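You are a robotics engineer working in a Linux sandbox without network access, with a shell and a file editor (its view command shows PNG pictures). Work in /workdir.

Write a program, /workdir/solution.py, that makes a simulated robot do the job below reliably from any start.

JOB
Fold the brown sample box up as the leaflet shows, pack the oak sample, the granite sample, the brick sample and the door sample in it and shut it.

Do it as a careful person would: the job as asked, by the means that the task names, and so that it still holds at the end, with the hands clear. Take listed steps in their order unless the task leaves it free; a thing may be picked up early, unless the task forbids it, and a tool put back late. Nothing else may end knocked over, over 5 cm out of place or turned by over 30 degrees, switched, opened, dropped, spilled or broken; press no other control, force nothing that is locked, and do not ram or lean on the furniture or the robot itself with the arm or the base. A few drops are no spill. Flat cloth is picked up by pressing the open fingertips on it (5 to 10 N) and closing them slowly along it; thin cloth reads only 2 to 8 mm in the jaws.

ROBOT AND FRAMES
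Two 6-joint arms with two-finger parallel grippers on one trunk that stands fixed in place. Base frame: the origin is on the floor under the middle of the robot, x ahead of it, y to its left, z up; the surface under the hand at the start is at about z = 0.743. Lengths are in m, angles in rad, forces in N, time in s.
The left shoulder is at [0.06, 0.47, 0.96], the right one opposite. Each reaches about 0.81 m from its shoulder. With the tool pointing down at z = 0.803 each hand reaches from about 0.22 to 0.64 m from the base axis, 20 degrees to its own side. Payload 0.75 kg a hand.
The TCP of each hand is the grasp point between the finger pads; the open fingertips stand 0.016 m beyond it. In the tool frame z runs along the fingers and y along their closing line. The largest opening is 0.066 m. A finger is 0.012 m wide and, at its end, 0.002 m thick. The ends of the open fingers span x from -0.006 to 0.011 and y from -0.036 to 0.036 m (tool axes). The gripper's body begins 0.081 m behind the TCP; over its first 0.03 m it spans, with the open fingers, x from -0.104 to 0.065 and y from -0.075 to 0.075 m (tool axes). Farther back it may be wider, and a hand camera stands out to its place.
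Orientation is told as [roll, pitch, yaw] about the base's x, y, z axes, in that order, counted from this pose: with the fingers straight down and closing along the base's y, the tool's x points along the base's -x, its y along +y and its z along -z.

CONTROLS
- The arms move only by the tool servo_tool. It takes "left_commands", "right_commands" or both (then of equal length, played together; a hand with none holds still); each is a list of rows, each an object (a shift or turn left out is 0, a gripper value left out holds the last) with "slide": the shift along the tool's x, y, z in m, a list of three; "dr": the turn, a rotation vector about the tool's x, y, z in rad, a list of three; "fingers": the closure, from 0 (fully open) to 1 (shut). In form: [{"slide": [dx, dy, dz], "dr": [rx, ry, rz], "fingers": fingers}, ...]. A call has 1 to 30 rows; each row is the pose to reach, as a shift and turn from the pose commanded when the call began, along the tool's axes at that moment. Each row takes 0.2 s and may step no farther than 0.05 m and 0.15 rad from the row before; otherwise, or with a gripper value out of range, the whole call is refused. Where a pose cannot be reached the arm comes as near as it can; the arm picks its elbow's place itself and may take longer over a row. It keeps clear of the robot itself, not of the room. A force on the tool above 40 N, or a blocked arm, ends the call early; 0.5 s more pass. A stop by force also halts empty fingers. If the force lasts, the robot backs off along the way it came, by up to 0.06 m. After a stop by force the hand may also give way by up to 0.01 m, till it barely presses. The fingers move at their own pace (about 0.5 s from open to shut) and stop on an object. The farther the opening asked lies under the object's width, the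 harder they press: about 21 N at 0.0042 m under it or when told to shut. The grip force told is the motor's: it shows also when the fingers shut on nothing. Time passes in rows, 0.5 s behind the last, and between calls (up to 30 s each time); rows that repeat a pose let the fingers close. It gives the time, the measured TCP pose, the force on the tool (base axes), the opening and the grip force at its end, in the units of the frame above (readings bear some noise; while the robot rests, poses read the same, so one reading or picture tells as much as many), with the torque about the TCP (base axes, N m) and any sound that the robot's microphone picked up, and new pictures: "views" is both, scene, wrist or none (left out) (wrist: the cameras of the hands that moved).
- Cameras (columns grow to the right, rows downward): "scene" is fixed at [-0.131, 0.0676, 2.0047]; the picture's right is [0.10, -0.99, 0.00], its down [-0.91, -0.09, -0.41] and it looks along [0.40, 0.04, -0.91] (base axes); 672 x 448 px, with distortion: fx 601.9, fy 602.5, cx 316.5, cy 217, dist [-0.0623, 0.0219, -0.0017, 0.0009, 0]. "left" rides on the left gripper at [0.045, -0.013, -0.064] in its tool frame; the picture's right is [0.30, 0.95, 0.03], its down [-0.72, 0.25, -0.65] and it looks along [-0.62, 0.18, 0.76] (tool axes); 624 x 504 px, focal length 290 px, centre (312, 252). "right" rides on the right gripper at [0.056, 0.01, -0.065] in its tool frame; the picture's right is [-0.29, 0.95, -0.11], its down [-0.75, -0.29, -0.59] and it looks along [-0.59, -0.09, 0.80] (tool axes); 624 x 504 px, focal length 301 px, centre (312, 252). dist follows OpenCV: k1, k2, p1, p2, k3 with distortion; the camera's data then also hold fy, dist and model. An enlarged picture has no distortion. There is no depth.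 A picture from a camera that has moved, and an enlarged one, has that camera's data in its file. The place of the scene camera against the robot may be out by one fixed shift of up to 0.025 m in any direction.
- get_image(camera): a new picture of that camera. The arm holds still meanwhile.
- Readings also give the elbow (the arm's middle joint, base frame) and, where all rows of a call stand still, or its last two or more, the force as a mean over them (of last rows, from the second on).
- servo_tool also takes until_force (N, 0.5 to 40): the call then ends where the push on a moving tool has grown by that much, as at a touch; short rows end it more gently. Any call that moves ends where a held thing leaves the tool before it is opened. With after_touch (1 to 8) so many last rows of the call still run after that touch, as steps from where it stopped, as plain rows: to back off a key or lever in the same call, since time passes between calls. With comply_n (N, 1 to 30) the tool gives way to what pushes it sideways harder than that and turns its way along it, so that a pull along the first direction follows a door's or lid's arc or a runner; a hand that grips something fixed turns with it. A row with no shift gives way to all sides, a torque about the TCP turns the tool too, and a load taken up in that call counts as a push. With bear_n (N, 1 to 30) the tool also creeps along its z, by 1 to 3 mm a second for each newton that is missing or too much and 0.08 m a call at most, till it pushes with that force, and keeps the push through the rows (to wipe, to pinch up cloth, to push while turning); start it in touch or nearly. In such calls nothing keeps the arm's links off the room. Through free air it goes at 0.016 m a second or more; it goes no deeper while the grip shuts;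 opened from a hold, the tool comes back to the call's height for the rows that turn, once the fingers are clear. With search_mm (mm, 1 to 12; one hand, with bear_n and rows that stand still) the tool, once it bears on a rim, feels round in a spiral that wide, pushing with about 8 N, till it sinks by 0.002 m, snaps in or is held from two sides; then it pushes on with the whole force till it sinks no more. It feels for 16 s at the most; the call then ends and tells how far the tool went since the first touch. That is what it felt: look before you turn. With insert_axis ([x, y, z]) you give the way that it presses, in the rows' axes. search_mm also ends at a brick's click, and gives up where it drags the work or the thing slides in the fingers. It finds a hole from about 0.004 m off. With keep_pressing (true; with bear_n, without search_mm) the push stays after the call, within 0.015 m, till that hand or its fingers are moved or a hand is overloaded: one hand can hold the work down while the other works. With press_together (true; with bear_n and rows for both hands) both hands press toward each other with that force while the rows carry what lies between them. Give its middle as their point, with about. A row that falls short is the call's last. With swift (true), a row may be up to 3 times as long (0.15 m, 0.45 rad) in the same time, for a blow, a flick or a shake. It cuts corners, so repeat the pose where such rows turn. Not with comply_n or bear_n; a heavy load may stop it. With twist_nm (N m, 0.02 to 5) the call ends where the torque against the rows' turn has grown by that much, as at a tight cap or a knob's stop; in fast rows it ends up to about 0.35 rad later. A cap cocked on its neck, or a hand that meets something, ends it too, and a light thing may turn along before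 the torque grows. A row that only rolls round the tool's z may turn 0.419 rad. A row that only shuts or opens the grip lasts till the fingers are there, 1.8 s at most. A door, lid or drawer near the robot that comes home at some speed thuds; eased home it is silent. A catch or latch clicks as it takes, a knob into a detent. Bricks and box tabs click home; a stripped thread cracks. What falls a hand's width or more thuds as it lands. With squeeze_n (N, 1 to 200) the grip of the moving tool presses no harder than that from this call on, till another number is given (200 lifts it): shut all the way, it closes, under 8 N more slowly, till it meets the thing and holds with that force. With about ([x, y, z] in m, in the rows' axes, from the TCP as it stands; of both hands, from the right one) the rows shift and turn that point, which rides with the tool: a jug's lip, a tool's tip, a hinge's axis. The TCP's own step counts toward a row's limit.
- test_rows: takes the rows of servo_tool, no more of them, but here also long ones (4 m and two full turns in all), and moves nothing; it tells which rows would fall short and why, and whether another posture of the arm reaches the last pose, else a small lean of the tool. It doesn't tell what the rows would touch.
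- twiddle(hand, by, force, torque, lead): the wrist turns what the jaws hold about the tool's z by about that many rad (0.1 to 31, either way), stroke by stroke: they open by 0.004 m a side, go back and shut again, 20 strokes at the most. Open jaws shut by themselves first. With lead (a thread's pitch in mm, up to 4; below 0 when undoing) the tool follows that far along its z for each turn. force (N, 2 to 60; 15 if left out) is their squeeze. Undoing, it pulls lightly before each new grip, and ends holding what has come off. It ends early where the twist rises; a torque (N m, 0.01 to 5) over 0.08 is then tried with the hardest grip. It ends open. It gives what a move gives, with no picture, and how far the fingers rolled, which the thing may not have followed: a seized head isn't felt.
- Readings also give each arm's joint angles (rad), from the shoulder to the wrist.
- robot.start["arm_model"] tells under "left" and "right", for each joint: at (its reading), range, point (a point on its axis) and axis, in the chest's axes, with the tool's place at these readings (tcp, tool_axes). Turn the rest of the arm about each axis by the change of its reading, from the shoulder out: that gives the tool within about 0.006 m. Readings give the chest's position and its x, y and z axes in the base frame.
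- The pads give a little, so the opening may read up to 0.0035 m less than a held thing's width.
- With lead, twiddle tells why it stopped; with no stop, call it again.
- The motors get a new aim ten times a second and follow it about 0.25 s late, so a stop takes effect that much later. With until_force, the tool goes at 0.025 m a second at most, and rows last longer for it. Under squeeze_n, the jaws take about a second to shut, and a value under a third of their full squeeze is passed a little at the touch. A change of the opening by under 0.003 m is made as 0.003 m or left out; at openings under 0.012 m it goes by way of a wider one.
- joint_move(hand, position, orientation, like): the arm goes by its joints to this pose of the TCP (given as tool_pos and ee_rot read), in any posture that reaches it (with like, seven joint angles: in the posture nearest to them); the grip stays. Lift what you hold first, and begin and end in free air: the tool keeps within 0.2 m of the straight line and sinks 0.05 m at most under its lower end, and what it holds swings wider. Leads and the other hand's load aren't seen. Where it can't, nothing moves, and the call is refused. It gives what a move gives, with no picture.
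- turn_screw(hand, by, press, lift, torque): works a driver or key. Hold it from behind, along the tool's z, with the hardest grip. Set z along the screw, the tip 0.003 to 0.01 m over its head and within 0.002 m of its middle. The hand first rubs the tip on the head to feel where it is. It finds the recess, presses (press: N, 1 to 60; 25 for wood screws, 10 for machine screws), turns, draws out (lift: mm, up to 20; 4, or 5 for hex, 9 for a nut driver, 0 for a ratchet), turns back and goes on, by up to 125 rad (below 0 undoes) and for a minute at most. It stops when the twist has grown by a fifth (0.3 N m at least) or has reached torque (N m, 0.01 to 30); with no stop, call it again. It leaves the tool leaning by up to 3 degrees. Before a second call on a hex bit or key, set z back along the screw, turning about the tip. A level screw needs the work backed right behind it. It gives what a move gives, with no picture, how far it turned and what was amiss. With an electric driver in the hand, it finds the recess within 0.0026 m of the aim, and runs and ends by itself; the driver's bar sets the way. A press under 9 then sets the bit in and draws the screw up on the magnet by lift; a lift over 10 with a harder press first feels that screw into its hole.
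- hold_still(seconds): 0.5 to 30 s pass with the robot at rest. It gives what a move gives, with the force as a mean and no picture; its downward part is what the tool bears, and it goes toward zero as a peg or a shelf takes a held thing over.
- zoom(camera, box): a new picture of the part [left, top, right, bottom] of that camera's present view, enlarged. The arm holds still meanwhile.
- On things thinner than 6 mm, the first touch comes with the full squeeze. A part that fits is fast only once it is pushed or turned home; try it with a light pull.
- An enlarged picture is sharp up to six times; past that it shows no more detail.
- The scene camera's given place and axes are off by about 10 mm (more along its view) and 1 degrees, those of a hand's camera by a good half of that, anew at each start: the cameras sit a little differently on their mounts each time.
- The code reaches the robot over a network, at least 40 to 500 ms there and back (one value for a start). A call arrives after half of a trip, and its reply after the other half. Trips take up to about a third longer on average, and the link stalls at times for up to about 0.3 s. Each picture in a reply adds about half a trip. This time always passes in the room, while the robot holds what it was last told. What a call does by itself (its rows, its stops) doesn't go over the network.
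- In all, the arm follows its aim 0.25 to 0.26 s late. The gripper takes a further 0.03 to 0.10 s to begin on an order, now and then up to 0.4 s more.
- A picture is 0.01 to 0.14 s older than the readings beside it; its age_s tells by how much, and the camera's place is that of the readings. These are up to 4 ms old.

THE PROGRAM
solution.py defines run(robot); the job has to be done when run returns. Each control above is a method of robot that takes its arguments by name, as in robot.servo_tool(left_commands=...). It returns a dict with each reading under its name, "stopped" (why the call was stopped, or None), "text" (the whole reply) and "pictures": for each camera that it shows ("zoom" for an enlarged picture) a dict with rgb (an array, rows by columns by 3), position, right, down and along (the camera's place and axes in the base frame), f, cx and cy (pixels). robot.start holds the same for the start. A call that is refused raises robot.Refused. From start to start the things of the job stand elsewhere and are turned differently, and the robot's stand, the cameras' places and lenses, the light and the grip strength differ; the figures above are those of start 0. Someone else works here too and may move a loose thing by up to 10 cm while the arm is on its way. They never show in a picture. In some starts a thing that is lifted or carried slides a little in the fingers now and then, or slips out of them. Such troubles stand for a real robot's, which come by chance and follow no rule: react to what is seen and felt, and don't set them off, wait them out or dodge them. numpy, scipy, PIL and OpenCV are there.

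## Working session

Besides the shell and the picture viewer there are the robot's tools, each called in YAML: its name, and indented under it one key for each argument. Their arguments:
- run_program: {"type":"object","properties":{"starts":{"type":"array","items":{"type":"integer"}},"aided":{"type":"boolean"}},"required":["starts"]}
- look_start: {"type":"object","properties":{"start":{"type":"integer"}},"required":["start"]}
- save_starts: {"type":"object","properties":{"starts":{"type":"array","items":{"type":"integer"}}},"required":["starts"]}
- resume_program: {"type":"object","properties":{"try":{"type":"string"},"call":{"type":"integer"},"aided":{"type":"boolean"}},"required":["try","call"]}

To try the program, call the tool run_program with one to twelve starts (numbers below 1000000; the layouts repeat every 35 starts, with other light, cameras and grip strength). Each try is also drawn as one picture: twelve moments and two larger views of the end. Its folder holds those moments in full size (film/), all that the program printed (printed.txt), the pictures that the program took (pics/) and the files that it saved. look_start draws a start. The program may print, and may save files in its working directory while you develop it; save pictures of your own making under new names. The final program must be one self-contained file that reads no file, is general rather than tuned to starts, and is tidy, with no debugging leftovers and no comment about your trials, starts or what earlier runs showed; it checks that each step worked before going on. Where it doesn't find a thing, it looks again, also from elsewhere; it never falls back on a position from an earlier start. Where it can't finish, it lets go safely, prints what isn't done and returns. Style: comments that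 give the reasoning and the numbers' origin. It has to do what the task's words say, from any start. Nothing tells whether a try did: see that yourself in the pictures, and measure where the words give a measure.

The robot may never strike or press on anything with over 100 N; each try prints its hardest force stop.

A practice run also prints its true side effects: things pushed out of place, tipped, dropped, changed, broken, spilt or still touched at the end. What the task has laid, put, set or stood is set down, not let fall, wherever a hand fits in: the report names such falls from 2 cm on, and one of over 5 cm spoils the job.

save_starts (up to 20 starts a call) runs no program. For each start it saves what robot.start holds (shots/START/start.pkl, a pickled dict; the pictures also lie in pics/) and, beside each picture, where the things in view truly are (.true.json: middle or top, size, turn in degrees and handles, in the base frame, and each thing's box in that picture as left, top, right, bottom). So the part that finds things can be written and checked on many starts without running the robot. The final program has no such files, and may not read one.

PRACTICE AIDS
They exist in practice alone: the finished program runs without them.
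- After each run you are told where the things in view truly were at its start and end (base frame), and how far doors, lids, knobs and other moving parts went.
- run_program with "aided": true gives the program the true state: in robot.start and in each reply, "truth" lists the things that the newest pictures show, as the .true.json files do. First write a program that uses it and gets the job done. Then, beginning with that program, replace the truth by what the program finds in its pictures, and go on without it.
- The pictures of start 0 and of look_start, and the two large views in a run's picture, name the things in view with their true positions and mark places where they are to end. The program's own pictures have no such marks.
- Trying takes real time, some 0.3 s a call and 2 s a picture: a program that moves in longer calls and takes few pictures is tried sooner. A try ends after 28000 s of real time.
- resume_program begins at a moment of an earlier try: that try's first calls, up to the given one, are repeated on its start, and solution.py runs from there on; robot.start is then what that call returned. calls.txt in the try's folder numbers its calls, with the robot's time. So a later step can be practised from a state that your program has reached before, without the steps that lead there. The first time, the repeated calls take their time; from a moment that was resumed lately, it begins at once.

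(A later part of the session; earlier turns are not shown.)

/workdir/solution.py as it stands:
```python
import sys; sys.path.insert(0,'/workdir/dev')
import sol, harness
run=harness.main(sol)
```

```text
truly, parts that move: brown sample box front wall turns from 90 (shut) to 0 (open) degrees: -0 at the start, -0 to 90.7 on the way, 89.5 at the end; brown sample box wall top turns from 90 (shut) to 0 (open) degrees: -0 at the start, -0 to 97.3 on the way, 85.1 at the end; brown sample box inner wall turns from 90 (shut) to 0 (open) degrees: -0 at the start, -0.1 to 108.2 on the way, 94.2 at the end; brown sample box left side turns from 90 (shut) to 0 (open) degrees: 0 at the start, 0 to 145.6 on the way, 89.7 at the end; brown sample box left front ear turns from 90 (shut) to 0 (open) degrees: -0 at the start, -21.8 to 140.4 on the way, 89.6 at the end; brown sample box right side turns from 90 (shut) to 0 (open) degrees: -0 at the start, -0 to 146.6 on the way, 89.7 at the end; brown sample box right front ear turns from 90 (shut) to 0 (open) degrees: -0 at the start, -24.5 to 141 on the way, 89.6 at the end; brown sample box back wall turns from 90 (shut) to 0 (open) degrees: -0 at the start, -2 to 90.7 on the way, 88.1 at the end
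Setback while trying to fold the far side: stopped in row 1 (left hand): the force on the tool passed its limit at 40 N (the readings are from after the stop); the commanded pose is now the measured one.

start 178: the program ran to its end; ended at 2592 s after 928 calls; force stops 0; side effects: none; picture: runs/095_start178/film.png
truly, at the start (base frame, m): brown sample box middle [0.36, 0.281, 0.749], turned -15.0 degrees; oak sample middle [0.392, -0.166, 0.758], turned -6.0 degrees; brown sample box inside top [0.361, 0.283, 0.75], turned -15.0 degrees; granite sample middle [0.323, -0.034, 0.758], turned 160.0 degrees; brick sample middle [0.256, -0.119, 0.757], turned -26.0 degrees; door sample middle [0.495, 0.021, 0.756], turned -18.0 degrees; brown sample box right back ear middle [0.508, 0.354, 0.749], turned to 0.0 degrees (shut 90.0, open 0.0); brown sample box back wall middle [0.388, 0.387, 0.749], turned to -0.0 degrees (shut 90.0, open 0.0); brown sample box right lid wing middle [0.525, 0.462, 0.749], turned to 0.0 degrees (shut 90.0, open 0.0); leaflet middle [0.671, 0.286, 0.88], turned -99.0 degrees; brown sample box lid middle [0.415, 0.488, 0.749], turned to 0.0 degrees (shut 90.0, open 0.0); brown sample box right side middle [0.48, 0.25, 0.749], turned to 0.0 degrees (shut 90.0, open 0.0); brown sample box inner wall middle [0.317, 0.117, 0.749], turned to -0.0 degrees (shut 90.0, open 0.0); brown sample box wall top middle [0.325, 0.146, 0.749], turned to -0.0 degrees (shut 90.0, open 0.0); brown sample box right front ear middle [0.453, 0.146, 0.749], turned to -0.0 degrees (shut 90.0, open 0.0); brown sample box left back ear middle [0.268, 0.417, 0.749], turned to 0.0 degrees (shut 90.0, open 0.0)
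truly, at the end (base frame, m): brown sample box middle [0.369, 0.242, 0.749], turned 16.0 degrees; brown sample box back wall middle [0.347, 0.322, 0.777], turned to 87.8 degrees (shut 90.0, open 0.0); brown sample box left back ear middle [0.283, 0.3, 0.777], turned to 89.5 degrees (shut 90.0, open 0.0); brown sample box lid middle [0.367, 0.249, 0.801], turned to 94.4 degrees (shut 90.0, open 0.0); brown sample box left lid wing middle [0.28, 0.222, 0.78], turned to 92.7 degrees (shut 90.0, open 0.0); brown sample box left side middle [0.276, 0.216, 0.777], turned to 89.7 degrees (shut 90.0, open 0.0); brown sample box right side middle [0.462, 0.268, 0.777], turned to 89.7 degrees (shut 90.0, open 0.0); brown sample box wall top middle [0.39, 0.167, 0.804], turned to 81.9 degrees (shut 90.0, open 0.0); brown sample box lid flap middle [0.388, 0.175, 0.775], turned to 85.4 degrees (shut 90.0, open 0.0); brown sample box inner wall middle [0.389, 0.17, 0.778], turned to 97.3 degrees (shut 90.0, open 0.0); brown sample box left front ear middle [0.325, 0.149, 0.777], turned to 89.6 degrees (shut 90.0, open 0.0); brown sample box front wall middle [0.391, 0.163, 0.777], turned to 89.5 degrees (shut 90.0, open 0.0); air scrubber switch middle [0.439, -0.345, 0.62], turned to -0.0 degrees (shut 0.0, open 50.0); leaflet middle [0.672, 0.285, 0.88], turned -99.0 degrees
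truly, parts that move: brown sample box right back ear turns from 90 (shut) to 0 (open) degrees: 0 at the start, -23.8 to 148.8 on the way, 89.5 at the end; brown sample box back wall turns from 90 (shut) to 0 (open) degrees: -0 at the start, -2.3 to 90.2 on the way, 87.8 at the end; brown sample box right lid wing turns from 90 (shut) to 0 (open) degrees: 0 at the start, 0 to 159 on the way, 94.1 at the end; brown sample box lid turns from 90 (shut) to 0 (open) degrees: 0 at the start, -1.3 to 94.4 on the way, 94.4 at the end; brown sample box right side turns from 90 (shut) to 0 (open) degrees: 0 at the start, 0 to 146.3 on the way, 89.7 at the end; brown sample box inner wall turns from 90 (shut) to 0 (open) degrees: -0 at the start, -0 to 108.1 on the way, 97.3 at the end; brown sample box wall top turns from 90 (shut) to 0 (open) degrees: -0 at the start, -0 to 97.3 on the way, 81.9 at the end; brown sample box right front ear turns from 90 (shut) to 0 (open) degrees: -0 at the start, -23.5 to 140.4 on the way, 89.6 at the end

start 179: the program ran to its end; ended at 2697 s after 1023 calls; force stops 0; side effects: none; picture: runs/095_start179/film.png
truly, at the start (base frame, m): brown sample box middle [0.412, 0.201, 0.74], turned -10.0 degrees; oak sample middle [0.541, -0.179, 0.75], turned -23.0 degrees; brown sample box inside top [0.412, 0.203, 0.742], turned -10.0 degrees; granite sample middle [0.547, -0.038, 0.748], turned 138.0 degrees; brick sample middle [0.334, -0.068, 0.749], turned -56.0 degrees; door sample middle [0.338, -0.218, 0.748], turned -74.0 degrees; brown sample box front wall middle [0.393, 0.093, 0.74], turned to -0.0 degrees (shut 90.0, open 0.0); brown sample box left side middle [0.29, 0.223, 0.74], turned to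 0.0 degrees (shut 90.0, open 0.0); brown sample box wall top middle [0.387, 0.063, 0.74], turned to -0.0 degrees (shut 90.0, open 0.0); brown sample box left front ear middle [0.271, 0.117, 0.74], turned to -0.0 degrees (shut 90.0, open 0.0); brown sample box inner wall middle [0.382, 0.033, 0.74], turned to -0.0 degrees (shut 90.0, open 0.0); brown sample box back wall middle [0.431, 0.309, 0.74], turned to -0.0 degrees (shut 90.0, open 0.0); brown sample box right side middle [0.534, 0.179, 0.74], turned to 0.0 degrees (shut 90.0, open 0.0); brown sample box right front ear middle [0.515, 0.073, 0.74], turned to -0.0 degrees (shut 90.0, open 0.0); brown sample box left back ear middle [0.309, 0.329, 0.74], turned to 0.0 degrees (shut 90.0, open 0.0); brown sample box right back ear middle [0.553, 0.285, 0.74], turned to 0.0 degrees (shut 90.0, open 0.0)
truly, at the end (base frame, m): brown sample box middle [0.43, 0.28, 0.74], turned 15.0 degrees; brown sample box left back ear middle [0.345, 0.339, 0.768], turned to 89.5 degrees (shut 90.0, open 0.0); brown sample box back wall middle [0.409, 0.36, 0.768], turned to 87.8 degrees (shut 90.0, open 0.0); brown sample box left lid wing middle [0.342, 0.261, 0.771], turned to 95.0 degrees (shut 90.0, open 0.0); brown sample box lid middle [0.428, 0.287, 0.792], turned to 94.2 degrees (shut 90.0, open 0.0); brown sample box left side middle [0.337, 0.255, 0.768], turned to 89.7 degrees (shut 90.0, open 0.0); brown sample box wall top middle [0.45, 0.204, 0.796], turned to 81.7 degrees (shut 90.0, open 0.0); brown sample box right side middle [0.524, 0.304, 0.768], turned to 89.7 degrees (shut 90.0, open 0.0); brown sample box lid flap middle [0.448, 0.212, 0.766], turned to 85.6 degrees (shut 90.0, open 0.0); brown sample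 box inner wall middle [0.449, 0.208, 0.769], turned to 97.4 degrees (shut 90.0, open 0.0); brown sample box front wall middle [0.451, 0.201, 0.768], turned to 89.5 degrees (shut 90.0, open 0.0)
truly, parts that move: brown sample box front wall turns from 90 (shut) to 0 (open) degrees: -0 at the start, -0.1 to 90.7 on the way, 89.5 at the end; brown sample box left side turns from 90 (shut) to 0 (open) degrees: 0 at the start, 0 to 146.3 on the way, 89.7 at the end; brown sample box wall top turns from 90 (shut) to 0 (open) degrees: -0 at the start, -0 to 97.7 on the way, 81.7 at the end; brown sample box left front ear turns from 90 (shut) to 0 (open) degrees: -0 at the start, -23.6 to 140.1 on the way, 89.6 at the end; brown sample box inner wall turns from 90 (shut) to 0 (open) degrees: -0 at the start, -0 to 108.6 on the way, 97.4 at the end; brown sample box back wall turns from 90 (shut) to 0 (open) degrees: -0 at the start, -2.1 to 90.2 on the way, 87.8 at the end; brown sample box right side turns from 90 (shut) to 0 (open) degrees: 0 at the start, 0 to 144.5 on the way, 89.7 at the end; brown sample box right front ear turns from 90 (shut) to 0 (open) degrees: -0 at the start, -18.9 to 140.4 on the way, 89.6 at the end

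start 180: the program ran to its end; ended at 2695 s after 1049 calls; force stops 0; side effects: none; picture: runs/095_start180/film.png
truly, at the start (base frame, m): brown sample box middle [0.272, 0.373, 0.741], turned 15.0 degrees; oak sample middle [0.224, 0.11, 0.751], turned -34.0 degrees; brown sample box inside top [0.271, 0.374, 0.743], turned 15.0 degrees; granite sample middle [0.481, 0.004, 0.749], turned -130.0 degrees; brick sample middle [0.347, 0.022, 0.75], turned 6.0 degrees; door sample middle [0.418, 0.178, 0.749], turned -130.0 degrees; brown sample box right side middle [0.392, 0.405, 0.741], turned to 0.0 degrees (shut 90.0, open 0.0); brown sample box right back ear middle [0.364, 0.509, 0.741], turned to 0.0 degrees (shut 90.0, open 0.0); leaflet middle [0.599, 0.392, 0.872], turned -74.0 degrees; brown sample box inner wall middle [0.316, 0.208, 0.741], turned to -0.0 degrees (shut 90.0, open 0.0); brown sample box right front ear middle [0.42, 0.301, 0.741], turned to -0.0 degrees (shut 90.0, open 0.0); brown sample box back wall middle [0.244, 0.478, 0.741], turned to -0.0 degrees (shut 90.0, open 0.0); brown sample box wall top middle [0.308, 0.237, 0.741], turned to -0.0 degrees (shut 90.0, open 0.0); brown sample box front wall middle [0.3, 0.267, 0.741], turned to -0.0 degrees (shut 90.0, open 0.0); brown sample box right lid wing middle [0.325, 0.611, 0.741], turned to 0.0 degrees (shut 90.0, open 0.0); brown sample box lid middle [0.217, 0.578, 0.741], turned to 0.0 degrees (shut 90.0, open 0.0)
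truly, at the end (base frame, m): brown sample box middle [0.373, 0.307, 0.741], turned 17.0 degrees; brown sample box inside top [0.373, 0.309, 0.743], turned 17.0 degrees; brown sample box left back ear middle [0.286, 0.362, 0.769], turned to 89.8 degrees (shut 90.0, open 0.0); brown sample box back wall middle [0.349, 0.386, 0.769], turned to 87.9 degrees (shut 90.0, open 0.0); brown sample box lid middle [0.371, 0.314, 0.793], turned to 94.4 degrees (shut 90.0, open 0.0); brown sample box left lid wing middle [0.285, 0.284, 0.772], turned to 92.1 degrees (shut 90.0, open 0.0); brown sample box left side middle [0.281, 0.278, 0.769], turned to 89.7 degrees (shut 90.0, open 0.0); brown sample box right lid wing middle [0.46, 0.338, 0.772], turned to 90.0 degrees (shut 90.0, open 0.0); brown sample box wall top middle [0.396, 0.232, 0.797], turned to 81.2 degrees (shut 90.0, open 0.0); brown sample box right side middle [0.466, 0.336, 0.769], turned to 89.7 degrees (shut 90.0, open 0.0); brown sample box lid flap middle [0.394, 0.24, 0.767], turned to 85.5 degrees (shut 90.0, open 0.0); brown sample box inner wall middle [0.395, 0.236, 0.77], turned to 97.9 degrees (shut 90.0, open 0.0); brown sample box front wall middle [0.397, 0.229, 0.769], turned to 89.6 degrees (shut 90.0, open 0.0); leaflet middle [0.599, 0.392, 0.872], turned -74.0 degrees
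truly, parts that move: brown sample box right side turns from 90 (shut) to 0 (open) degrees: 0 at the start, 0 to 146.2 on the way, 89.7 at the end; brown sample box right back ear turns from 90 (shut) to 0 (open) degrees: 0 at the start, -23.6 to 147.8 on the way, 89.9 at the end; brown sample box inner wall turns from 90 (shut) to 0 (open) degrees: -0 at the start, -0 to 108.7 on the way, 97.9 at the end; brown sample box right front ear turns from 90 (shut) to 0 (open) degrees: -0 at the start, -23.3 to 140.4 on the way, 89.6 at the end; brown sample box back wall turns from 90 (shut) to 0 (open) degrees: -0 at the start, -33.5 to 90.6 on the way, 87.9 at the end; brown sample box wall top turns from 90 (shut) to 0 (open) degrees: -0 at the start, -0 to 97.6 on the way, 81.2 at the end; brown sample box front wall turns from 90 (shut) to 0 (open) degrees: -0 at the start, -0.5 to 90.6 on the way, 89.6 at the end; brown sample box right lid wing turns from 90 (shut) to 0 (open) degrees: 0 at the start, 0 to 156 on the way, 90 at the end

start 181: the program ran to its end; ended at 2463 s after 1004 calls; force stops 0; side effects: none; picture: runs/095_start181/film.png
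truly, at the start (base frame, m): brown sample box middle [0.388, 0.204, 0.75], turned 12.0 degrees; oak sample middle [0.331, -0.03, 0.759], turned 3.0 degrees; brown sample box inside top [0.387, 0.206, 0.751], turned 12.0 degrees; granite sample middle [0.53, -0.139, 0.758], turned 94.0 degrees; brick sample middle [0.373, -0.168, 0.758], turned -6.0 degrees; door sample middle [0.459, -0.071, 0.758], turned -29.0 degrees; brown sample box front wall middle [0.411, 0.097, 0.75], turned to -0.0 degrees (shut 90.0, open 0.0); brown sample box left side middle [0.266, 0.178, 0.75], turned to 0.0 degrees (shut 90.0, open 0.0); brown sample box wall top middle [0.418, 0.067, 0.75], turned to -0.0 degrees (shut 90.0, open 0.0); brown sample box left front ear middle [0.29, 0.072, 0.75], turned to -0.0 degrees (shut 90.0, open 0.0); brown sample box back wall middle [0.364, 0.311, 0.75], turned to -0.0 degrees (shut 90.0, open 0.0); brown sample box right side middle [0.509, 0.231, 0.75], turned to 0.0 degrees (shut 90.0, open 0.0); brown sample box inner wall middle [0.424, 0.038, 0.75], turned to -0.0 degrees (shut 90.0, open 0.0); brown sample box right front ear middle [0.532, 0.126, 0.75], turned to -0.0 degrees (shut 90.0, open 0.0); brown sample box left back ear middle [0.243, 0.283, 0.75], turned to 0.0 degrees (shut 90.0, open 0.0); brown sample box right back ear middle [0.486, 0.336, 0.75], turned to 0.0 degrees (shut 90.0, open 0.0)
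truly, at the end (base frame, m): brown sample box middle [0.383, 0.263, 0.75], turned 15.0 degrees; brown sample box left back ear middle [0.298, 0.322, 0.777], turned to 89.5 degrees (shut 90.0, open 0.0); brown sample box back wall middle [0.362, 0.343, 0.777], turned to 87.8 degrees (shut 90.0, open 0.0); brown sample box lid middle [0.381, 0.27, 0.802], turned to 94.2 degrees (shut 90.0, open 0.0); brown sample box left lid wing middle [0.295, 0.245, 0.781], turned to 96.1 degrees (shut 90.0, open 0.0); brown sample box left side middle [0.29, 0.239, 0.777], turned to 89.7 degrees (shut 90.0, open 0.0); brown sample box right side middle [0.477, 0.288, 0.777], turned to 89.6 degrees (shut 90.0, open 0.0); brown sample box wall top middle [0.403, 0.187, 0.805], turned to 82.0 degrees (shut 90.0, open 0.0); brown sample box lid flap middle [0.401, 0.195, 0.776], turned to 85.6 degrees (shut 90.0, open 0.0); brown sample box inner wall middle [0.402, 0.191, 0.779], turned to 97.2 degrees (shut 90.0, open 0.0); brown sample box front wall middle [0.404, 0.184, 0.777], turned to 89.5 degrees (shut 90.0, open 0.0); air scrubber switch middle [0.482, -0.373, 0.621], turned to -0.0 degrees (shut 0.0, open 50.0)
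truly, parts that move: brown sample box front wall turns from 90 (shut) to 0 (open) degrees: -0 at the start, -0.3 to 91.1 on the way, 89.5 at the end; brown sample box left side turns from 90 (shut) to 0 (open) degrees: 0 at the start, 0 to 144.5 on the way, 89.7 at the end; brown sample box wall top turns from 90 (shut) to 0 (open) degrees: -0 at the start, -0 to 97.5 on the way, 82 at the end; brown sample box left front ear turns from 90 (shut) to 0 (open) degrees: -0 at the start, -18.7 to 140.3 on the way, 89.6 at the end; brown sample box back wall turns from 90 (shut) to 0 (open) degrees: -0 at the start, -2 to 90.6 on the way, 87.8 at the end; brown sample box right side turns from 90 (shut) to 0 (open) degrees: 0 at the start, 0 to 146.7 on the way, 89.6 at the end; brown sample box inner wall turns from 90 (shut) to 0 (open) degrees: -0 at the start, -0 to 107.3 on the way, 97.2 at the end; brown sample box right front ear turns from 90 (shut) to 0 (open) degrees: -0 at the start, -24.9 to 141.7 on the way, 89.6 at the end

start 182: the program ran to its end; ended at 2589 s after 957 calls; force stops 0; side effects: none; picture: runs/095_start182/film.png
truly, at the start (base frame, m): brown sample box middle [0.438, 0.31, 0.739], turned 7.0 degrees; oak sample middle [0.417, -0.06, 0.748], turned -166.0 degrees; brown sample box inside top [0.438, 0.312, 0.74], turned 7.0 degrees; granite sample middle [0.258, -0.12, 0.748], turned -95.0 degrees; brick sample middle [0.321, -0.036, 0.747], turned 161.0 degrees; door sample middle [0.562, -0.124, 0.747], turned 103.0 degrees; brown sample box left side middle [0.315, 0.294, 0.739], turned to 0.0 degrees (shut 90.0, open 0.0); brown sample box front wall middle [0.453, 0.202, 0.739], turned to -0.0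 degrees (shut 90.0, open 0.0); brown sample box left front ear middle [0.33, 0.187, 0.739], turned to -0.0 degrees (shut 90.0, open 0.0); brown sample box wall top middle [0.457, 0.171, 0.739], turned to -0.0 degrees (shut 90.0, open 0.0); brown sample box back wall middle [0.424, 0.419, 0.739], turned to -0.0 degrees (shut 90.0, open 0.0); brown sample box left back ear middle [0.302, 0.401, 0.739], turned to 0.0 degrees (shut 90.0, open 0.0); brown sample box inner wall middle [0.461, 0.141, 0.739], turned to -0.0 degrees (shut 90.0, open 0.0); brown sample box right side middle [0.562, 0.326, 0.739], turned to 0.0 degrees (shut 90.0, open 0.0); brown sample box right front ear middle [0.575, 0.22, 0.739], turned to -0.0 degrees (shut 90.0, open 0.0); brown sample box right back ear middle [0.547, 0.433, 0.739], turned to 0.0 degrees (shut 90.0, open 0.0)
truly, at the end (base frame, m): brown sample box middle [0.399, 0.279, 0.739], turned 14.0 degrees; brown sample box left back ear middle [0.314, 0.338, 0.767], turned to 89.7 degrees (shut 90.0, open 0.0); brown sample box back wall middle [0.378, 0.359, 0.767], turned to 87.9 degrees (shut 90.0, open 0.0); brown sample box lid middle [0.397, 0.286, 0.791], turned to 94.5 degrees (shut 90.0, open 0.0); brown sample box left lid wing middle [0.309, 0.261, 0.769], turned to 91.0 degrees (shut 90.0, open 0.0); brown sample box left side middle [0.305, 0.255, 0.767], turned to 89.7 degrees (shut 90.0, open 0.0); brown sample box right side middle [0.492, 0.303, 0.767], turned to 89.7 degrees (shut 90.0, open 0.0); brown sample box wall top middle [0.418, 0.203, 0.794], turned to 84.9 degrees (shut 90.0, open 0.0); brown sample box left front ear middle [0.353, 0.186, 0.767], turned to 89.6 degrees (shut 90.0, open 0.0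); brown sample box lid flap middle [0.416, 0.211, 0.764], turned to 85.3 degrees (shut 90.0, open 0.0); brown sample box inner wall middle [0.418, 0.207, 0.768], turned to 94.3 degrees (shut 90.0, open 0.0); brown sample box front wall middle [0.419, 0.2, 0.767], turned to 89.5 degrees (shut 90.0, open 0.0); air scrubber switch middle [0.394, -0.347, 0.61], turned to -0.0 degrees (shut 0.0, open 50.0)
truly, parts that move: brown sample box left side turns from 90 (shut) to 0 (open) degrees: 0 at the start, 0 to 144.7 on the way, 89.7 at the end; brown sample box front wall turns from 90 (shut) to 0 (open) degrees: -0 at the start, -0.1 to 90.6 on the way, 89.5 at the end; brown sample box left front ear turns from 90 (shut) to 0 (open) degrees: -0 at the start, -19.4 to 141 on the way, 89.6 at the end; brown sample box wall top turns from 90 (shut) to 0 (open) degrees: -0 at the start, -0.1 to 97.3 on the way, 84.9 at the end; brown sample box back wall turns from 90 (shut) to 0 (open) degrees: -0 at the start, -2.4 to 91 on the way, 87.9 at the end; brown sample box left back ear turns from 90 (shut) to 0 (open) degrees: 0 at the start, -19.7 to 149.3 on the way, 89.7 at the end; brown sample box inner wall turns from 90 (shut) to 0 (open) degrees: -0 at the start, -0.3 to 107.3 on the way, 94.3 at the end; brown sample box right side turns from 90 (shut) to 0 (open) degrees: 0 at the start, 0 to 145.6 on the way, 89.7 at the end
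Setback while trying to raise the front wall: the front wall has not come up.

start 183: the program ran to its end; ended at 2439 s after 913 calls; force stops 0; side effects: none; picture: runs/095_start183/film.png
truly, at the start (base frame, m): brown sample box middle [0.358, 0.203, 0.739], turned -26.0 degrees; oak sample middle [0.433, -0.176, 0.748], turned 143.0 degrees; brown sample box inside top [0.359, 0.205, 0.74], turned -26.0 degrees; granite sample middle [0.426, -0.064, 0.747], turned 55.0 degrees; brick sample middle [0.549, -0.153, 0.747], turned -112.0 degrees; door sample middle [0.259, -0.125, 0.747], turned 76.0 degrees; brown sample box wall top middle [0.295, 0.078, 0.739], turned to -0.0 degrees (shut 90.0, open 0.0); brown sample box inner wall middle [0.282, 0.051, 0.739], turned to -0.0 degrees (shut 90.0, open 0.0); brown sample box front wall middle [0.309, 0.106, 0.739], turned to -0.0 degrees (shut 90.0, open 0.0); brown sample box left front ear middle [0.199, 0.162, 0.739], turned to -0.0 degrees (shut 90.0, open 0.0); brown sample box right front ear middle [0.421, 0.052, 0.739], turned to -0.0 degrees (shut 90.0, open 0.0); brown sample box left side middle [0.247, 0.259, 0.739], turned to 0.0 degrees (shut 90.0, open 0.0); brown sample box right side middle [0.469, 0.148, 0.739], turned to 0.0 degrees (shut 90.0, open 0.0); brown sample box back wall middle [0.407, 0.301, 0.739], turned to -0.0 degrees (shut 90.0, open 0.0); brown sample box left back ear middle [0.295, 0.355, 0.739], turned to 0.0 degrees (shut 90.0, open 0.0); brown sample box right back ear middle [0.517, 0.244, 0.739], turned to 0.0 degrees (shut 90.0, open 0.0)
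truly, at the end (base frame, m): brown sample box middle [0.384, 0.255, 0.739], turned 14.0 degrees; brown sample box left back ear middle [0.3, 0.315, 0.766], turned to 89.5 degrees (shut 90.0, open 0.0); brown sample box back wall middle [0.364, 0.335, 0.766], turned to 87.9 degrees (shut 90.0, open 0.0); brown sample box lid middle [0.383, 0.262, 0.791], turned to 94.5 degrees (shut 90.0, open 0.0); brown sample box left lid wing middle [0.296, 0.238, 0.769], turned to 94.4 degrees (shut 90.0, open 0.0); brown sample box left side middle [0.291, 0.232, 0.766], turned to 89.7 degrees (shut 90.0, open 0.0); brown sample box right side middle [0.478, 0.279, 0.766], turned to 89.7 degrees (shut 90.0, open 0.0); brown sample box wall top middle [0.403, 0.179, 0.794], turned to 82.6 degrees (shut 90.0, open 0.0); brown sample box lid flap middle [0.401, 0.187, 0.764], turned to 85.3 degrees (shut 90.0, open 0.0); brown sample box left front ear middle [0.338, 0.163, 0.766], turned to 89.6 degrees (shut 90.0, open 0.0); brown sample box inner wall middle [0.403, 0.183, 0.768], turned to 96.6 degrees (shut 90.0, open 0.0); brown sample box front wall middle [0.404, 0.176, 0.766], turned to 89.5 degrees (shut 90.0, open 0.0); air scrubber switch middle [0.356, -0.385, 0.61], turned to -0.0 degrees (shut 0.0, open 50.0)
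truly, parts that move: brown sample box wall top turns from 90 (shut) to 0 (open) degrees: -0 at the start, -0.2 to 97.5 on the way, 82.6 at the end; brown sample box inner wall turns from 90 (shut) to 0 (open) degrees: -0 at the start, -0.4 to 109.4 on the way, 96.6 at the end; brown sample box front wall turns from 90 (shut) to 0 (open) degrees: -0 at the start, -0 to 90.9 on the way, 89.5 at the end; brown sample box left front ear turns from 90 (shut) to 0 (open) degrees: -0 at the start, -20.2 to 141.2 on the way, 89.6 at the end; brown sample box right front ear turns from 90 (shut) to 0 (open) degrees: -0 at the start, -23.3 to 141.9 on the way, 89.6 at the end; brown sample box left side turns from 90 (shut) to 0 (open) degrees: 0 at the start, 0 to 145 on the way, 89.7 at the end; brown sample box right side turns from 90 (shut) to 0 (open) degrees: 0 at the start, 0 to 146.2 on the way, 89.7 at the end; brown sample box back wall turns from 90 (shut) to 0 (open) degrees: -0 at the start, -2 to 90.6 on the way, 87.9 at the end

start 184: the program did not end by itself; ended at 481 s after 209 calls; force stops 0; side effects: none; picture: runs/095_start184/film.png
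truly, at the start (base frame, m): brown sample box middle [0.374, 0.169, 0.739], turned 12.0 degrees; oak sample middle [0.455, -0.081, 0.749], turned -154.0 degrees; brown sample box inside top [0.374, 0.17, 0.74], turned 12.0 degrees; granite sample middle [0.353, -0.097, 0.747], turned -83.0 degrees; brick sample middle [0.376, -0.216, 0.747], turned 25.0 degrees; door sample middle [0.602, -0.145, 0.746], turned 61.0 degrees; brown sample box left side middle [0.253, 0.143, 0.739], turned to 0.0 degrees (shut 90.0, open 0.0); brown sample box front wall middle [0.397, 0.062, 0.739], turned to -0.0 degrees (shut 90.0, open 0.0); brown sample box left front ear middle [0.276, 0.038, 0.739], turned to -0.0 degrees (shut 90.0, open 0.0); brown sample box wall top middle [0.404, 0.032, 0.739], turned to -0.0 degrees (shut 90.0, open 0.0); brown sample box back wall middle [0.352, 0.276, 0.739], turned to -0.0 degrees (shut 90.0, open 0.0); brown sample box left back ear middle [0.231, 0.248, 0.739], turned to 0.0 degrees (shut 90.0, open 0.0); brown sample box inner wall middle [0.41, 0.002, 0.739], turned to -0.0 degrees (shut 90.0, open 0.0); brown sample box right side middle [0.496, 0.195, 0.739], turned to 0.0 degrees (shut 90.0, open 0.0); brown sample box right front ear middle [0.518, 0.089, 0.739], turned to -0.0 degrees (shut 90.0, open 0.0); brown sample box right back ear middle [0.473, 0.3, 0.739], turned to 0.0 degrees (shut 90.0, open 0.0)
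truly, at the end (base frame, m): brown sample box middle [0.425, 0.184, 0.739], turned 9.0 degrees; oak sample middle [0.455, -0.081, 0.749], turned -154.0 degrees; brown sample box inside top [0.424, 0.186, 0.741], turned 9.0 degrees; granite sample middle [0.353, -0.097, 0.747], turned -83.0 degrees; brick sample middle [0.376, -0.216, 0.747], turned 25.0 degrees; door sample middle [0.602, -0.145, 0.746], turned 61.0 degrees; brown sample box left side middle [0.302, 0.165, 0.742], turned to 6.7 degrees (shut 90.0, open 0.0); brown sample box left front ear middle [0.319, 0.059, 0.743], turned to 0.7 degrees (shut 90.0, open 0.0); brown sample box left back ear middle [0.286, 0.271, 0.742], turned to 0.2 degrees (shut 90.0, open 0.0); brown sample box front wall middle [0.442, 0.076, 0.739], turned to 0.2 degrees (shut 90.0, open 0.0); brown sample box wall top middle [0.447, 0.046, 0.739], turned to -0.0 degrees (shut 90.0, open 0.0); brown sample box back wall middle [0.408, 0.292, 0.739], turned to 0.0 degrees (shut 90.0, open 0.0); brown sample box inner wall middle [0.451, 0.016, 0.739], turned to -0.0 degrees (shut 90.0, open 0.0); brown sample box right side middle [0.522, 0.2, 0.767], turned to 86.2 degrees (shut 90.0, open 0.0); brown sample box left lid wing middle [0.279, 0.381, 0.739], turned to 0.1 degrees (shut 90.0, open 0.0); brown sample box right front ear middle [0.543, 0.095, 0.766], turned to -9.4 degrees (shut 90.0, open 0.0)
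truly, parts that move: brown sample box left side turns from 90 (shut) to 0 (open) degrees: 0 at the start, 0 to 21.4 on the way, 6.7 at the end; brown sample box front wall turns from 90 (shut) to 0 (open) degrees: -0 at the start, -0 to 0.8 on the way, 0.2 at the end; brown sample box left front ear turns from 90 (shut) to 0 (open) degrees: -0 at the start, -0 to 0.8 on the way, 0.7 at the end; brown sample box wall top turns from 90 (shut) to 0 (open) degrees: -0 at the start, -0 to -0 on the way, -0 at the end; brown sample box back wall turns from 90 (shut) to 0 (open) degrees: -0 at the start, -0.8 to -0 on the way, 0 at the end; brown sample box left back ear turns from 90 (shut) to 0 (open) degrees: 0 at the start, 0 to 0.2 on the way, 0.2 at the end; brown sample box inner wall turns from 90 (shut) to 0 (open) degrees: -0 at the start, -0 to -0 on the way, -0 at the end; brown sample box right side turns from 90 (shut) to 0 (open) degrees: 0 at the start, 0 to 145.8 on the way, 86.2 at the end

start 185: the program ran to its end; ended at 2629 s after 901 calls; force stops 0; side effects: none; picture: runs/095_start185/film.png
truly, at the start (base frame, m): brown sample box middle [0.423, 0.291, 0.741], turned 9.0 degrees; oak sample middle [0.287, 0.071, 0.75], turned -29.0 degrees; brown sample box inside top [0.423, 0.292, 0.742], turned 9.0 degrees; granite sample middle [0.424, -0.006, 0.75], turned -90.0 degrees; brick sample middle [0.646, 0.113, 0.749], turned 13.0 degrees; door sample middle [0.538, -0.031, 0.748], turned -27.0 degrees; brown sample box left side middle [0.301, 0.271, 0.741], turned to 0.0 degrees (shut 90.0, open 0.0); brown sample box left front ear middle [0.318, 0.165, 0.741], turned to -0.0 degrees (shut 90.0, open 0.0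); brown sample box front wall middle [0.441, 0.183, 0.741], turned to -0.0 degrees (shut 90.0, open 0.0); brown sample box wall top middle [0.446, 0.152, 0.741], turned to -0.0 degrees (shut 90.0, open 0.0); brown sample box left back ear middle [0.284, 0.377, 0.741], turned to 0.0 degrees (shut 90.0, open 0.0); brown sample box inner wall middle [0.451, 0.122, 0.741], turned to -0.0 degrees (shut 90.0, open 0.0); brown sample box back wall middle [0.406, 0.399, 0.741], turned to -0.0 degrees (shut 90.0, open 0.0); brown sample box right side middle [0.546, 0.31, 0.741], turned to 0.0 degrees (shut 90.0, open 0.0); brown sample box right front ear middle [0.563, 0.204, 0.741], turned to -0.0 degrees (shut 90.0, open 0.0); brown sample box right back ear middle [0.529, 0.417, 0.741], turned to 0.0 degrees (shut 90.0, open 0.0)
truly, at the end (base frame, m): brown sample box middle [0.406, 0.284, 0.741], turned 23.0 degrees; brown sample box left back ear middle [0.314, 0.329, 0.769], turned to 89.5 degrees (shut 90.0, open 0.0); brown sample box back wall middle [0.374, 0.36, 0.769], turned to 88.1 degrees (shut 90.0, open 0.0); brown sample box lid middle [0.404, 0.29, 0.793], turned to 94.4 degrees (shut 90.0, open 0.0); brown sample box left lid wing middle [0.322, 0.252, 0.771], turned to 96.0 degrees (shut 90.0, open 0.0); brown sample box left side middle [0.318, 0.246, 0.769], turned to 89.7 degrees (shut 90.0, open 0.0); brown sample box right lid wing middle [0.489, 0.324, 0.771], turned to 89.7 degrees (shut 90.0, open 0.0); brown sample box right side middle [0.495, 0.322, 0.769], turned to 89.7 degrees (shut 90.0, open 0.0); brown sample box wall top middle [0.437, 0.212, 0.797], turned to 81.4 degrees (shut 90.0, open 0.0); brown sample box lid flap middle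 [0.434, 0.219, 0.766], turned to 85.5 degrees (shut 90.0, open 0.0); brown sample box inner wall middle [0.436, 0.215, 0.77], turned to 97.8 degrees (shut 90.0, open 0.0); brown sample box front wall middle [0.439, 0.209, 0.769], turned to 89.5 degrees (shut 90.0, open 0.0); leaflet middle [0.68, 0.453, 0.872], turned -82.0 degrees
truly, parts that move: brown sample box left side turns from 90 (shut) to 0 (open) degrees: 0 at the start, 0 to 144.6 on the way, 89.7 at the end; brown sample box left front ear turns from 90 (shut) to 0 (open) degrees: -0 at the start, -19.1 to 140.6 on the way, 89.6 at the end; brown sample box front wall turns from 90 (shut) to 0 (open) degrees: -0 at the start, -0.3 to 90.6 on the way, 89.5 at the end; brown sample box wall top turns from 90 (shut) to 0 (open) degrees: -0 at the start, -0 to 97.6 on the way, 81.4 at the end; brown sample box left back ear turns from 90 (shut) to 0 (open) degrees: 0 at the start, -19.3 to 147.8 on the way, 89.5 at the end; brown sample box inner wall turns from 90 (shut) to 0 (open) degrees: -0 at the start, -0 to 108.6 on the way, 97.8 at the end; brown sample box back wall turns from 90 (shut) to 0 (open) degrees: -0 at the start, -2.3 to 90 on the way, 88.1 at the end; brown sample box right side turns from 90 (shut) to 0 (open) degrees: 0 at the start, 0 to 146.2 on the way, 89.7 at the end

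start 186: the program ran to its end; ended at 2739 s after 1072 calls; force stops 0; side effects: none; picture: runs/095_start186/film.png
truly, at the start (base frame, m): brown sample box middle [0.407, 0.134, 0.733], turned 0.0 degrees; oak sample middle [0.626, -0.083, 0.742], turned 39.0 degrees; brown sample box inside top [0.407, 0.135, 0.734], turned 0.0 degrees; granite sample middle [0.425, -0.229, 0.742], turned -29.0 degrees; brick sample middle [0.386, -0.139, 0.741], turned -52.0 degrees; door sample middle [0.524, -0.229, 0.74], turned -112.0 degrees; brown sample box left front ear middle [0.283, 0.026, 0.733], turned to -0.0 degrees (shut 90.0, open 0.0); brown sample box left side middle [0.282, 0.133, 0.733], turned to 0.0 degrees (shut 90.0, open 0.0); brown sample box front wall middle [0.407, 0.024, 0.733], turned to -0.0 degrees (shut 90.0, open 0.0); brown sample box wall top middle [0.407, -0.007, 0.733], turned to -0.0 degrees (shut 90.0, open 0.0); brown sample box inner wall middle [0.407, -0.037, 0.733], turned to -0.0 degrees (shut 90.0, open 0.0); brown sample box left back ear middle [0.282, 0.241, 0.733], turned to 0.0 degrees (shut 90.0, open 0.0); brown sample box back wall middle [0.406, 0.243, 0.733], turned to -0.0 degrees (shut 90.0, open 0.0); brown sample box right front ear middle [0.531, 0.026, 0.733], turned to -0.0 degrees (shut 90.0, open 0.0); brown sample box right side middle [0.531, 0.134, 0.733], turned to 0.0 degrees (shut 90.0, open 0.0); brown sample box left lid wing middle [0.293, 0.35, 0.733], turned to 0.0 degrees (shut 90.0, open 0.0)
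truly, at the end (base frame, m): brown sample box middle [0.4, 0.274, 0.733], turned 14.0 degrees; brown sample box left back ear middle [0.315, 0.334, 0.76], turned to 89.5 degrees (shut 90.0, open 0.0); brown sample box back wall middle [0.379, 0.354, 0.76], turned to 87.8 degrees (shut 90.0, open 0.0); brown sample box lid middle [0.398, 0.281, 0.785], turned to 94.3 degrees (shut 90.0, open 0.0); brown sample box left lid wing middle [0.312, 0.256, 0.763], turned to 95.7 degrees (shut 90.0, open 0.0); brown sample box left side middle [0.306, 0.25, 0.76], turned to 89.7 degrees (shut 90.0, open 0.0); brown sample box wall top middle [0.42, 0.198, 0.788], turned to 83.9 degrees (shut 90.0, open 0.0); brown sample box right side middle [0.494, 0.299, 0.76], turned to 89.7 degrees (shut 90.0, open 0.0); brown sample box lid flap middle [0.417, 0.206, 0.759], turned to 85.5 degrees (shut 90.0, open 0.0); brown sample box inner wall middle [0.419, 0.202, 0.761], turned to 95.3 degrees (shut 90.0, open 0.0); brown sample box front wall middle [0.42, 0.195, 0.76], turned to 89.5 degrees (shut 90.0, open 0.0); air scrubber switch middle [0.44, -0.43, 0.603], turned to -0.0 degrees (shut 0.0, open 50.0)
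truly, parts that move: brown sample box left front ear turns from 90 (shut) to 0 (open) degrees: -0 at the start, -19.3 to 142.7 on the way, 89.6 at the end; brown sample box left side turns from 90 (shut) to 0 (open) degrees: 0 at the start, 0 to 144.7 on the way, 89.7 at the end; brown sample box front wall turns from 90 (shut) to 0 (open) degrees: -0 at the start, -1 to 91.3 on the way, 89.5 at the end; brown sample box wall top turns from 90 (shut) to 0 (open) degrees: -0 at the start, -0 to 97.5 on the way, 83.9 at the end; brown sample box inner wall turns from 90 (shut) to 0 (open) degrees: -0 at the start, -0 to 108.8 on the way, 95.3 at the end; brown sample box left back ear turns from 90 (shut) to 0 (open) degrees: 0 at the start, -19.5 to 148.2 on the way, 89.5 at the end; brown sample box back wall turns from 90 (shut) to 0 (open) degrees: -0 at the start, -2 to 90.5 on the way, 87.8 at the end; brown sample box right front ear turns from 90 (shut) to 0 (open) degrees: -0 at the start, -23.7 to 139.6 on the way, 89.6 at the end
Setback while trying to pack sample 2 of 4: stopped in row 6 (left hand): the held thing left the tool; the commanded pose is now the measured one.
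Setback while trying to pack sample 3 of 4: stopped in row 7 (right hand): the held thing left the tool; the commanded pose is now the measured one.
```

```bash
cd /workdir && cp tmp/sol_088.py solution.py; ls -la --time-style=full-iso runs/095_start184 runs/095_start185 | cut -c24-; tail -12 runs/095_start184/log.txt | cut -c1-200; cat runs/095_start184/printed.txt; tail -4 runs/095_start184/calls.txt; ls -t runs/095_start184/pics | sort -n | tail -4; grep -h "^.* real" runs/095*/log.txt; free -m; grep -h "hangs" runs/095*/log.txt | awk '{print $4,$5,$6,$7}' | sort | tr '\n' ';' | cut -c1-3800
```

```text
ent    4096 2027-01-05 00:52:09.980191728 +0000 .
ent   12288 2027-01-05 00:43:24.108172508 +0000 ..
ent    4611 1970-01-01 00:00:00.000000000 +0000 calls.txt
ent    4096 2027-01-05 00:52:09.736191719 +0000 film
ent 1367108 1970-01-01 00:00:00.000000000 +0000 film.png
ent    2169 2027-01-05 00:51:35.380190463 +0000 log.txt
ent    4096 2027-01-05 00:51:32.779382636 +0000 pics
ent       0 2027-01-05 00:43:21.730840905 +0000 printed.txt
ent      88 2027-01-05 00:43:21.384256086 +0000 solution.py



ent    4096 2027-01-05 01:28:12.664270772 +0000 .
ent   12288 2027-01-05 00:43:24.108172508 +0000 ..
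ent   20956 1970-01-01 00:00:00.000000000 +0000 calls.txt
ent    4096 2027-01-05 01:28:12.332270760 +0000 film
ent 1387309 1970-01-01 00:00:00.000000000 +0000 film.png
ent 5017736 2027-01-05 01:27:26.648269090 +0000 log.pkl
ent   10006 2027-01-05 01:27:26.516269086 +0000 log.txt
ent 3949324 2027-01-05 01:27:26.660269091 +0000 meas.pkl
ent   12288 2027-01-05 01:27:22.366867581 +0000 pics
ent       0 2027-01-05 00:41:51.622599296 +0000 printed.txt
ent      88 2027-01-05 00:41:51.314490224 +0000 solution.py
ent  822238 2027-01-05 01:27:26.659266995 +0000 states.pkl
164 390s   look 365 169 11.4 (d4,-1,-1 t0) rs=87/87 rfe=-9/-10 rbe=-9/-10 n219 0.96 F14
164 390s  fold_flap near side 85 88 147
164 390s   pry_up near side
164 390s    choose [425. 180.   8.] 0 1 lee 23
164 390s    slide_to [425. 180.   8.]
167 402s     in_place 0.74
177 424s    look 426 184 8.2 (d5,-0,-1 t0) n502 0.91 F9
177 424s    choose [426. 184.   8.] 0 1 lee 26
179 438s    in_place 0.79
204 466s    hangs False 0.81(129) 0.21(19) t0
209 481s   look 430 184 8.4 (d5,-0,-1 t0) ls=7/7 n503 0.90 F32
209 481s   pry_up near side
206 476.3 s servo_tool
207 476.4 s get_image
208 480.6 s servo_tool
209 480.7 s get_image
246_left.json
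246_left.png
248_left.json
248_left.png
1267 3699s  real 3394s cpu 315s
1105 2609s  real 2660s cpu 255s
954 2690s  real 2814s cpu 336s
928 2592s  real 2736s cpu 317s
1023 2697s  real 2798s cpu 280s
1049 2695s  real 2793s cpu 300s
1004 2463s  real 2662s cpu 281s
957 2589s  real 2806s cpu 360s
913 2439s  real 2634s cpu 293s
901 2629s  real 2734s cpu 307s
1072 2739s  real 2798s cpu 286s
               total        used        free      shared  buff/cache   available
Mem:            3987         380        3595          13         264        3606
Swap:              0           0           0
False 0.78(69) 0.46(30) t0;False 0.81(129) 0.21(19) t0;False 0.81(66) 0.40(43) t0;False 0.83(82) 0.31(8) t0;False 0.84(59) 0.51(34) t0;False 0.85(62) 0.33(14) t0;False 0.87(122) 0.19(12) t0;False 0.87(78) 0.40(19) t36;False 0.88(59) 0.30(21) t0;False 0.89(132) 0.00(0) t0;False 0.89(39) 0.73(19) t34;False 0.89(47) 0.91(29) t34;False 0.89(73) 0.28(13) t36;False 0.90(121) 0.16(6) t0;False 0.90(128) 0.14(16) t0;False 0.90(63) 0.21(9) t37;False 0.90(79) 0.48(24) t37;False 0.90(85) 0.25(14) t38;False 0.91(77) 0.42(21) t36;False 0.91(79) 0.26(15) t36;False 0.91(80) 0.75(33) t36;False 0.92(115) 0.16(14) t0;False 0.92(123) 0.31(28) t0;False 0.92(33) 0.85(17) t35;False 0.92(33) 0.86(19) t36;False 0.92(35) 0.81(17) t35;False 0.92(35) 0.86(19) t35;False 0.92(47) 0.76(19) t36;False 0.92(48) 0.81(17) t34;False 0.92(73) 0.30(14) t37;False 0.93(107) 0.13(6) t0;False 0.93(120) 0.25(27) t0;False 0.93(125) 0.06(4) t0;False 0.93(134) 0.02(1) t0;False 0.93(38) 0.76(19) t36;False 0.93(39) 0.77(17) t36;False 0.93(52) 0.44(18) t36;False 0.93(77) 0.57(27) t36;False 0.93(83) 0.30(17) t37;False 0.94(135) 0.07(5) t0;False 0.94(45) 0.83(19) t35;False 0.94(51) 0.71(17) t36;False 0.94(64) 0.29(14) t37;False 0.94(82) 0.38(19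) t37;False 0.94(83) 0.72(31) t35;False 0.95(35) 0.73(19) t35;False 0.95(52) 0.55(17) t35;False 0.95(56) 0.68(19) t37;False 0.95(58) 0.74(25) t36;False 0.95(63) 0.72(34) t0;False 0.95(70) 0.50(20) t37;False 0.95(80) 0.40(23) t36;False 0.95(82) 0.35(31) t0;False 0.95(95) 0.60(38) t0;False 0.95(96) 0.56(40) t0;False 0.96(118) 0.33(26) t0;False 0.96(49) 0.82(18) t36;False 0.96(77) 0.35(17) t36;False 0.97(109) 0.39(32) t0;False 0.97(34) 0.73(19) t35;False 0.97(61) 0.70(19) t36;False 0.97(68) 0.58(25) t0;False 0.97(87) 0.38(20) t36;False 0.98(100) 0.42(25) t0;False 0.98(102) 0.23(12) t0;False 0.98(115) 0.00(0) t0;False 0.98(117) 0.25(13) t0;False 0.98(59) 0.87(27) t35;False 0.98(59) 0.89(25) t34;False 0.98(82) 0.41(32) t0;False 0.98(83) 0.35(28) t0;False 0.99(137) 0.18(14) t0;False 0.99(78) 0.36(17) t36;False 0.99(81) 0.09(6) t0;False 0.99(82) 0.38(32) t0;False 0.99(90) 0.29(14) t0;False 0.99(97) 0.11(4) t0;False 1.00(100) 0.47(36) t0;False 1.00(112) 0.48(39) t0;False 1.00(37) 0.59(13) t36;False 1.00(37) 0.74(17) t36;False 1.00(49) 1.00(29) t35;False 1.00(55) 0.97(28) t36;False 1.00(56) 0.89(25) t35;False 1.00(60) 0.84(26) t36;False 1.00(61) 0.91(31) t36;False 1.00(62) 0.58(28) t35;False 1.00(62) 0.83(30) t35;False 1.00(64) 0.91(30) t35;False 1.00(65) 0.69(29) t36;False 1.00(65) 0.82(27) t35;False 1.00(67) 0.79(31) t36;False 1.00(79) 0.32(19) t0;False 1.00(79) 0.43(27) t0;False 1.00(81) 0.49(34) t0;False 1.00(82) 0.49(35) t0;False 1.00(84) 0.40(28) t0;False 1.00(86) 0.26(6) t0;False 1.00(86) 0.56(24) t0;False 1.00(87) 0.30(16) t0;False 1.00(88) 0.25(9) t0;
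```

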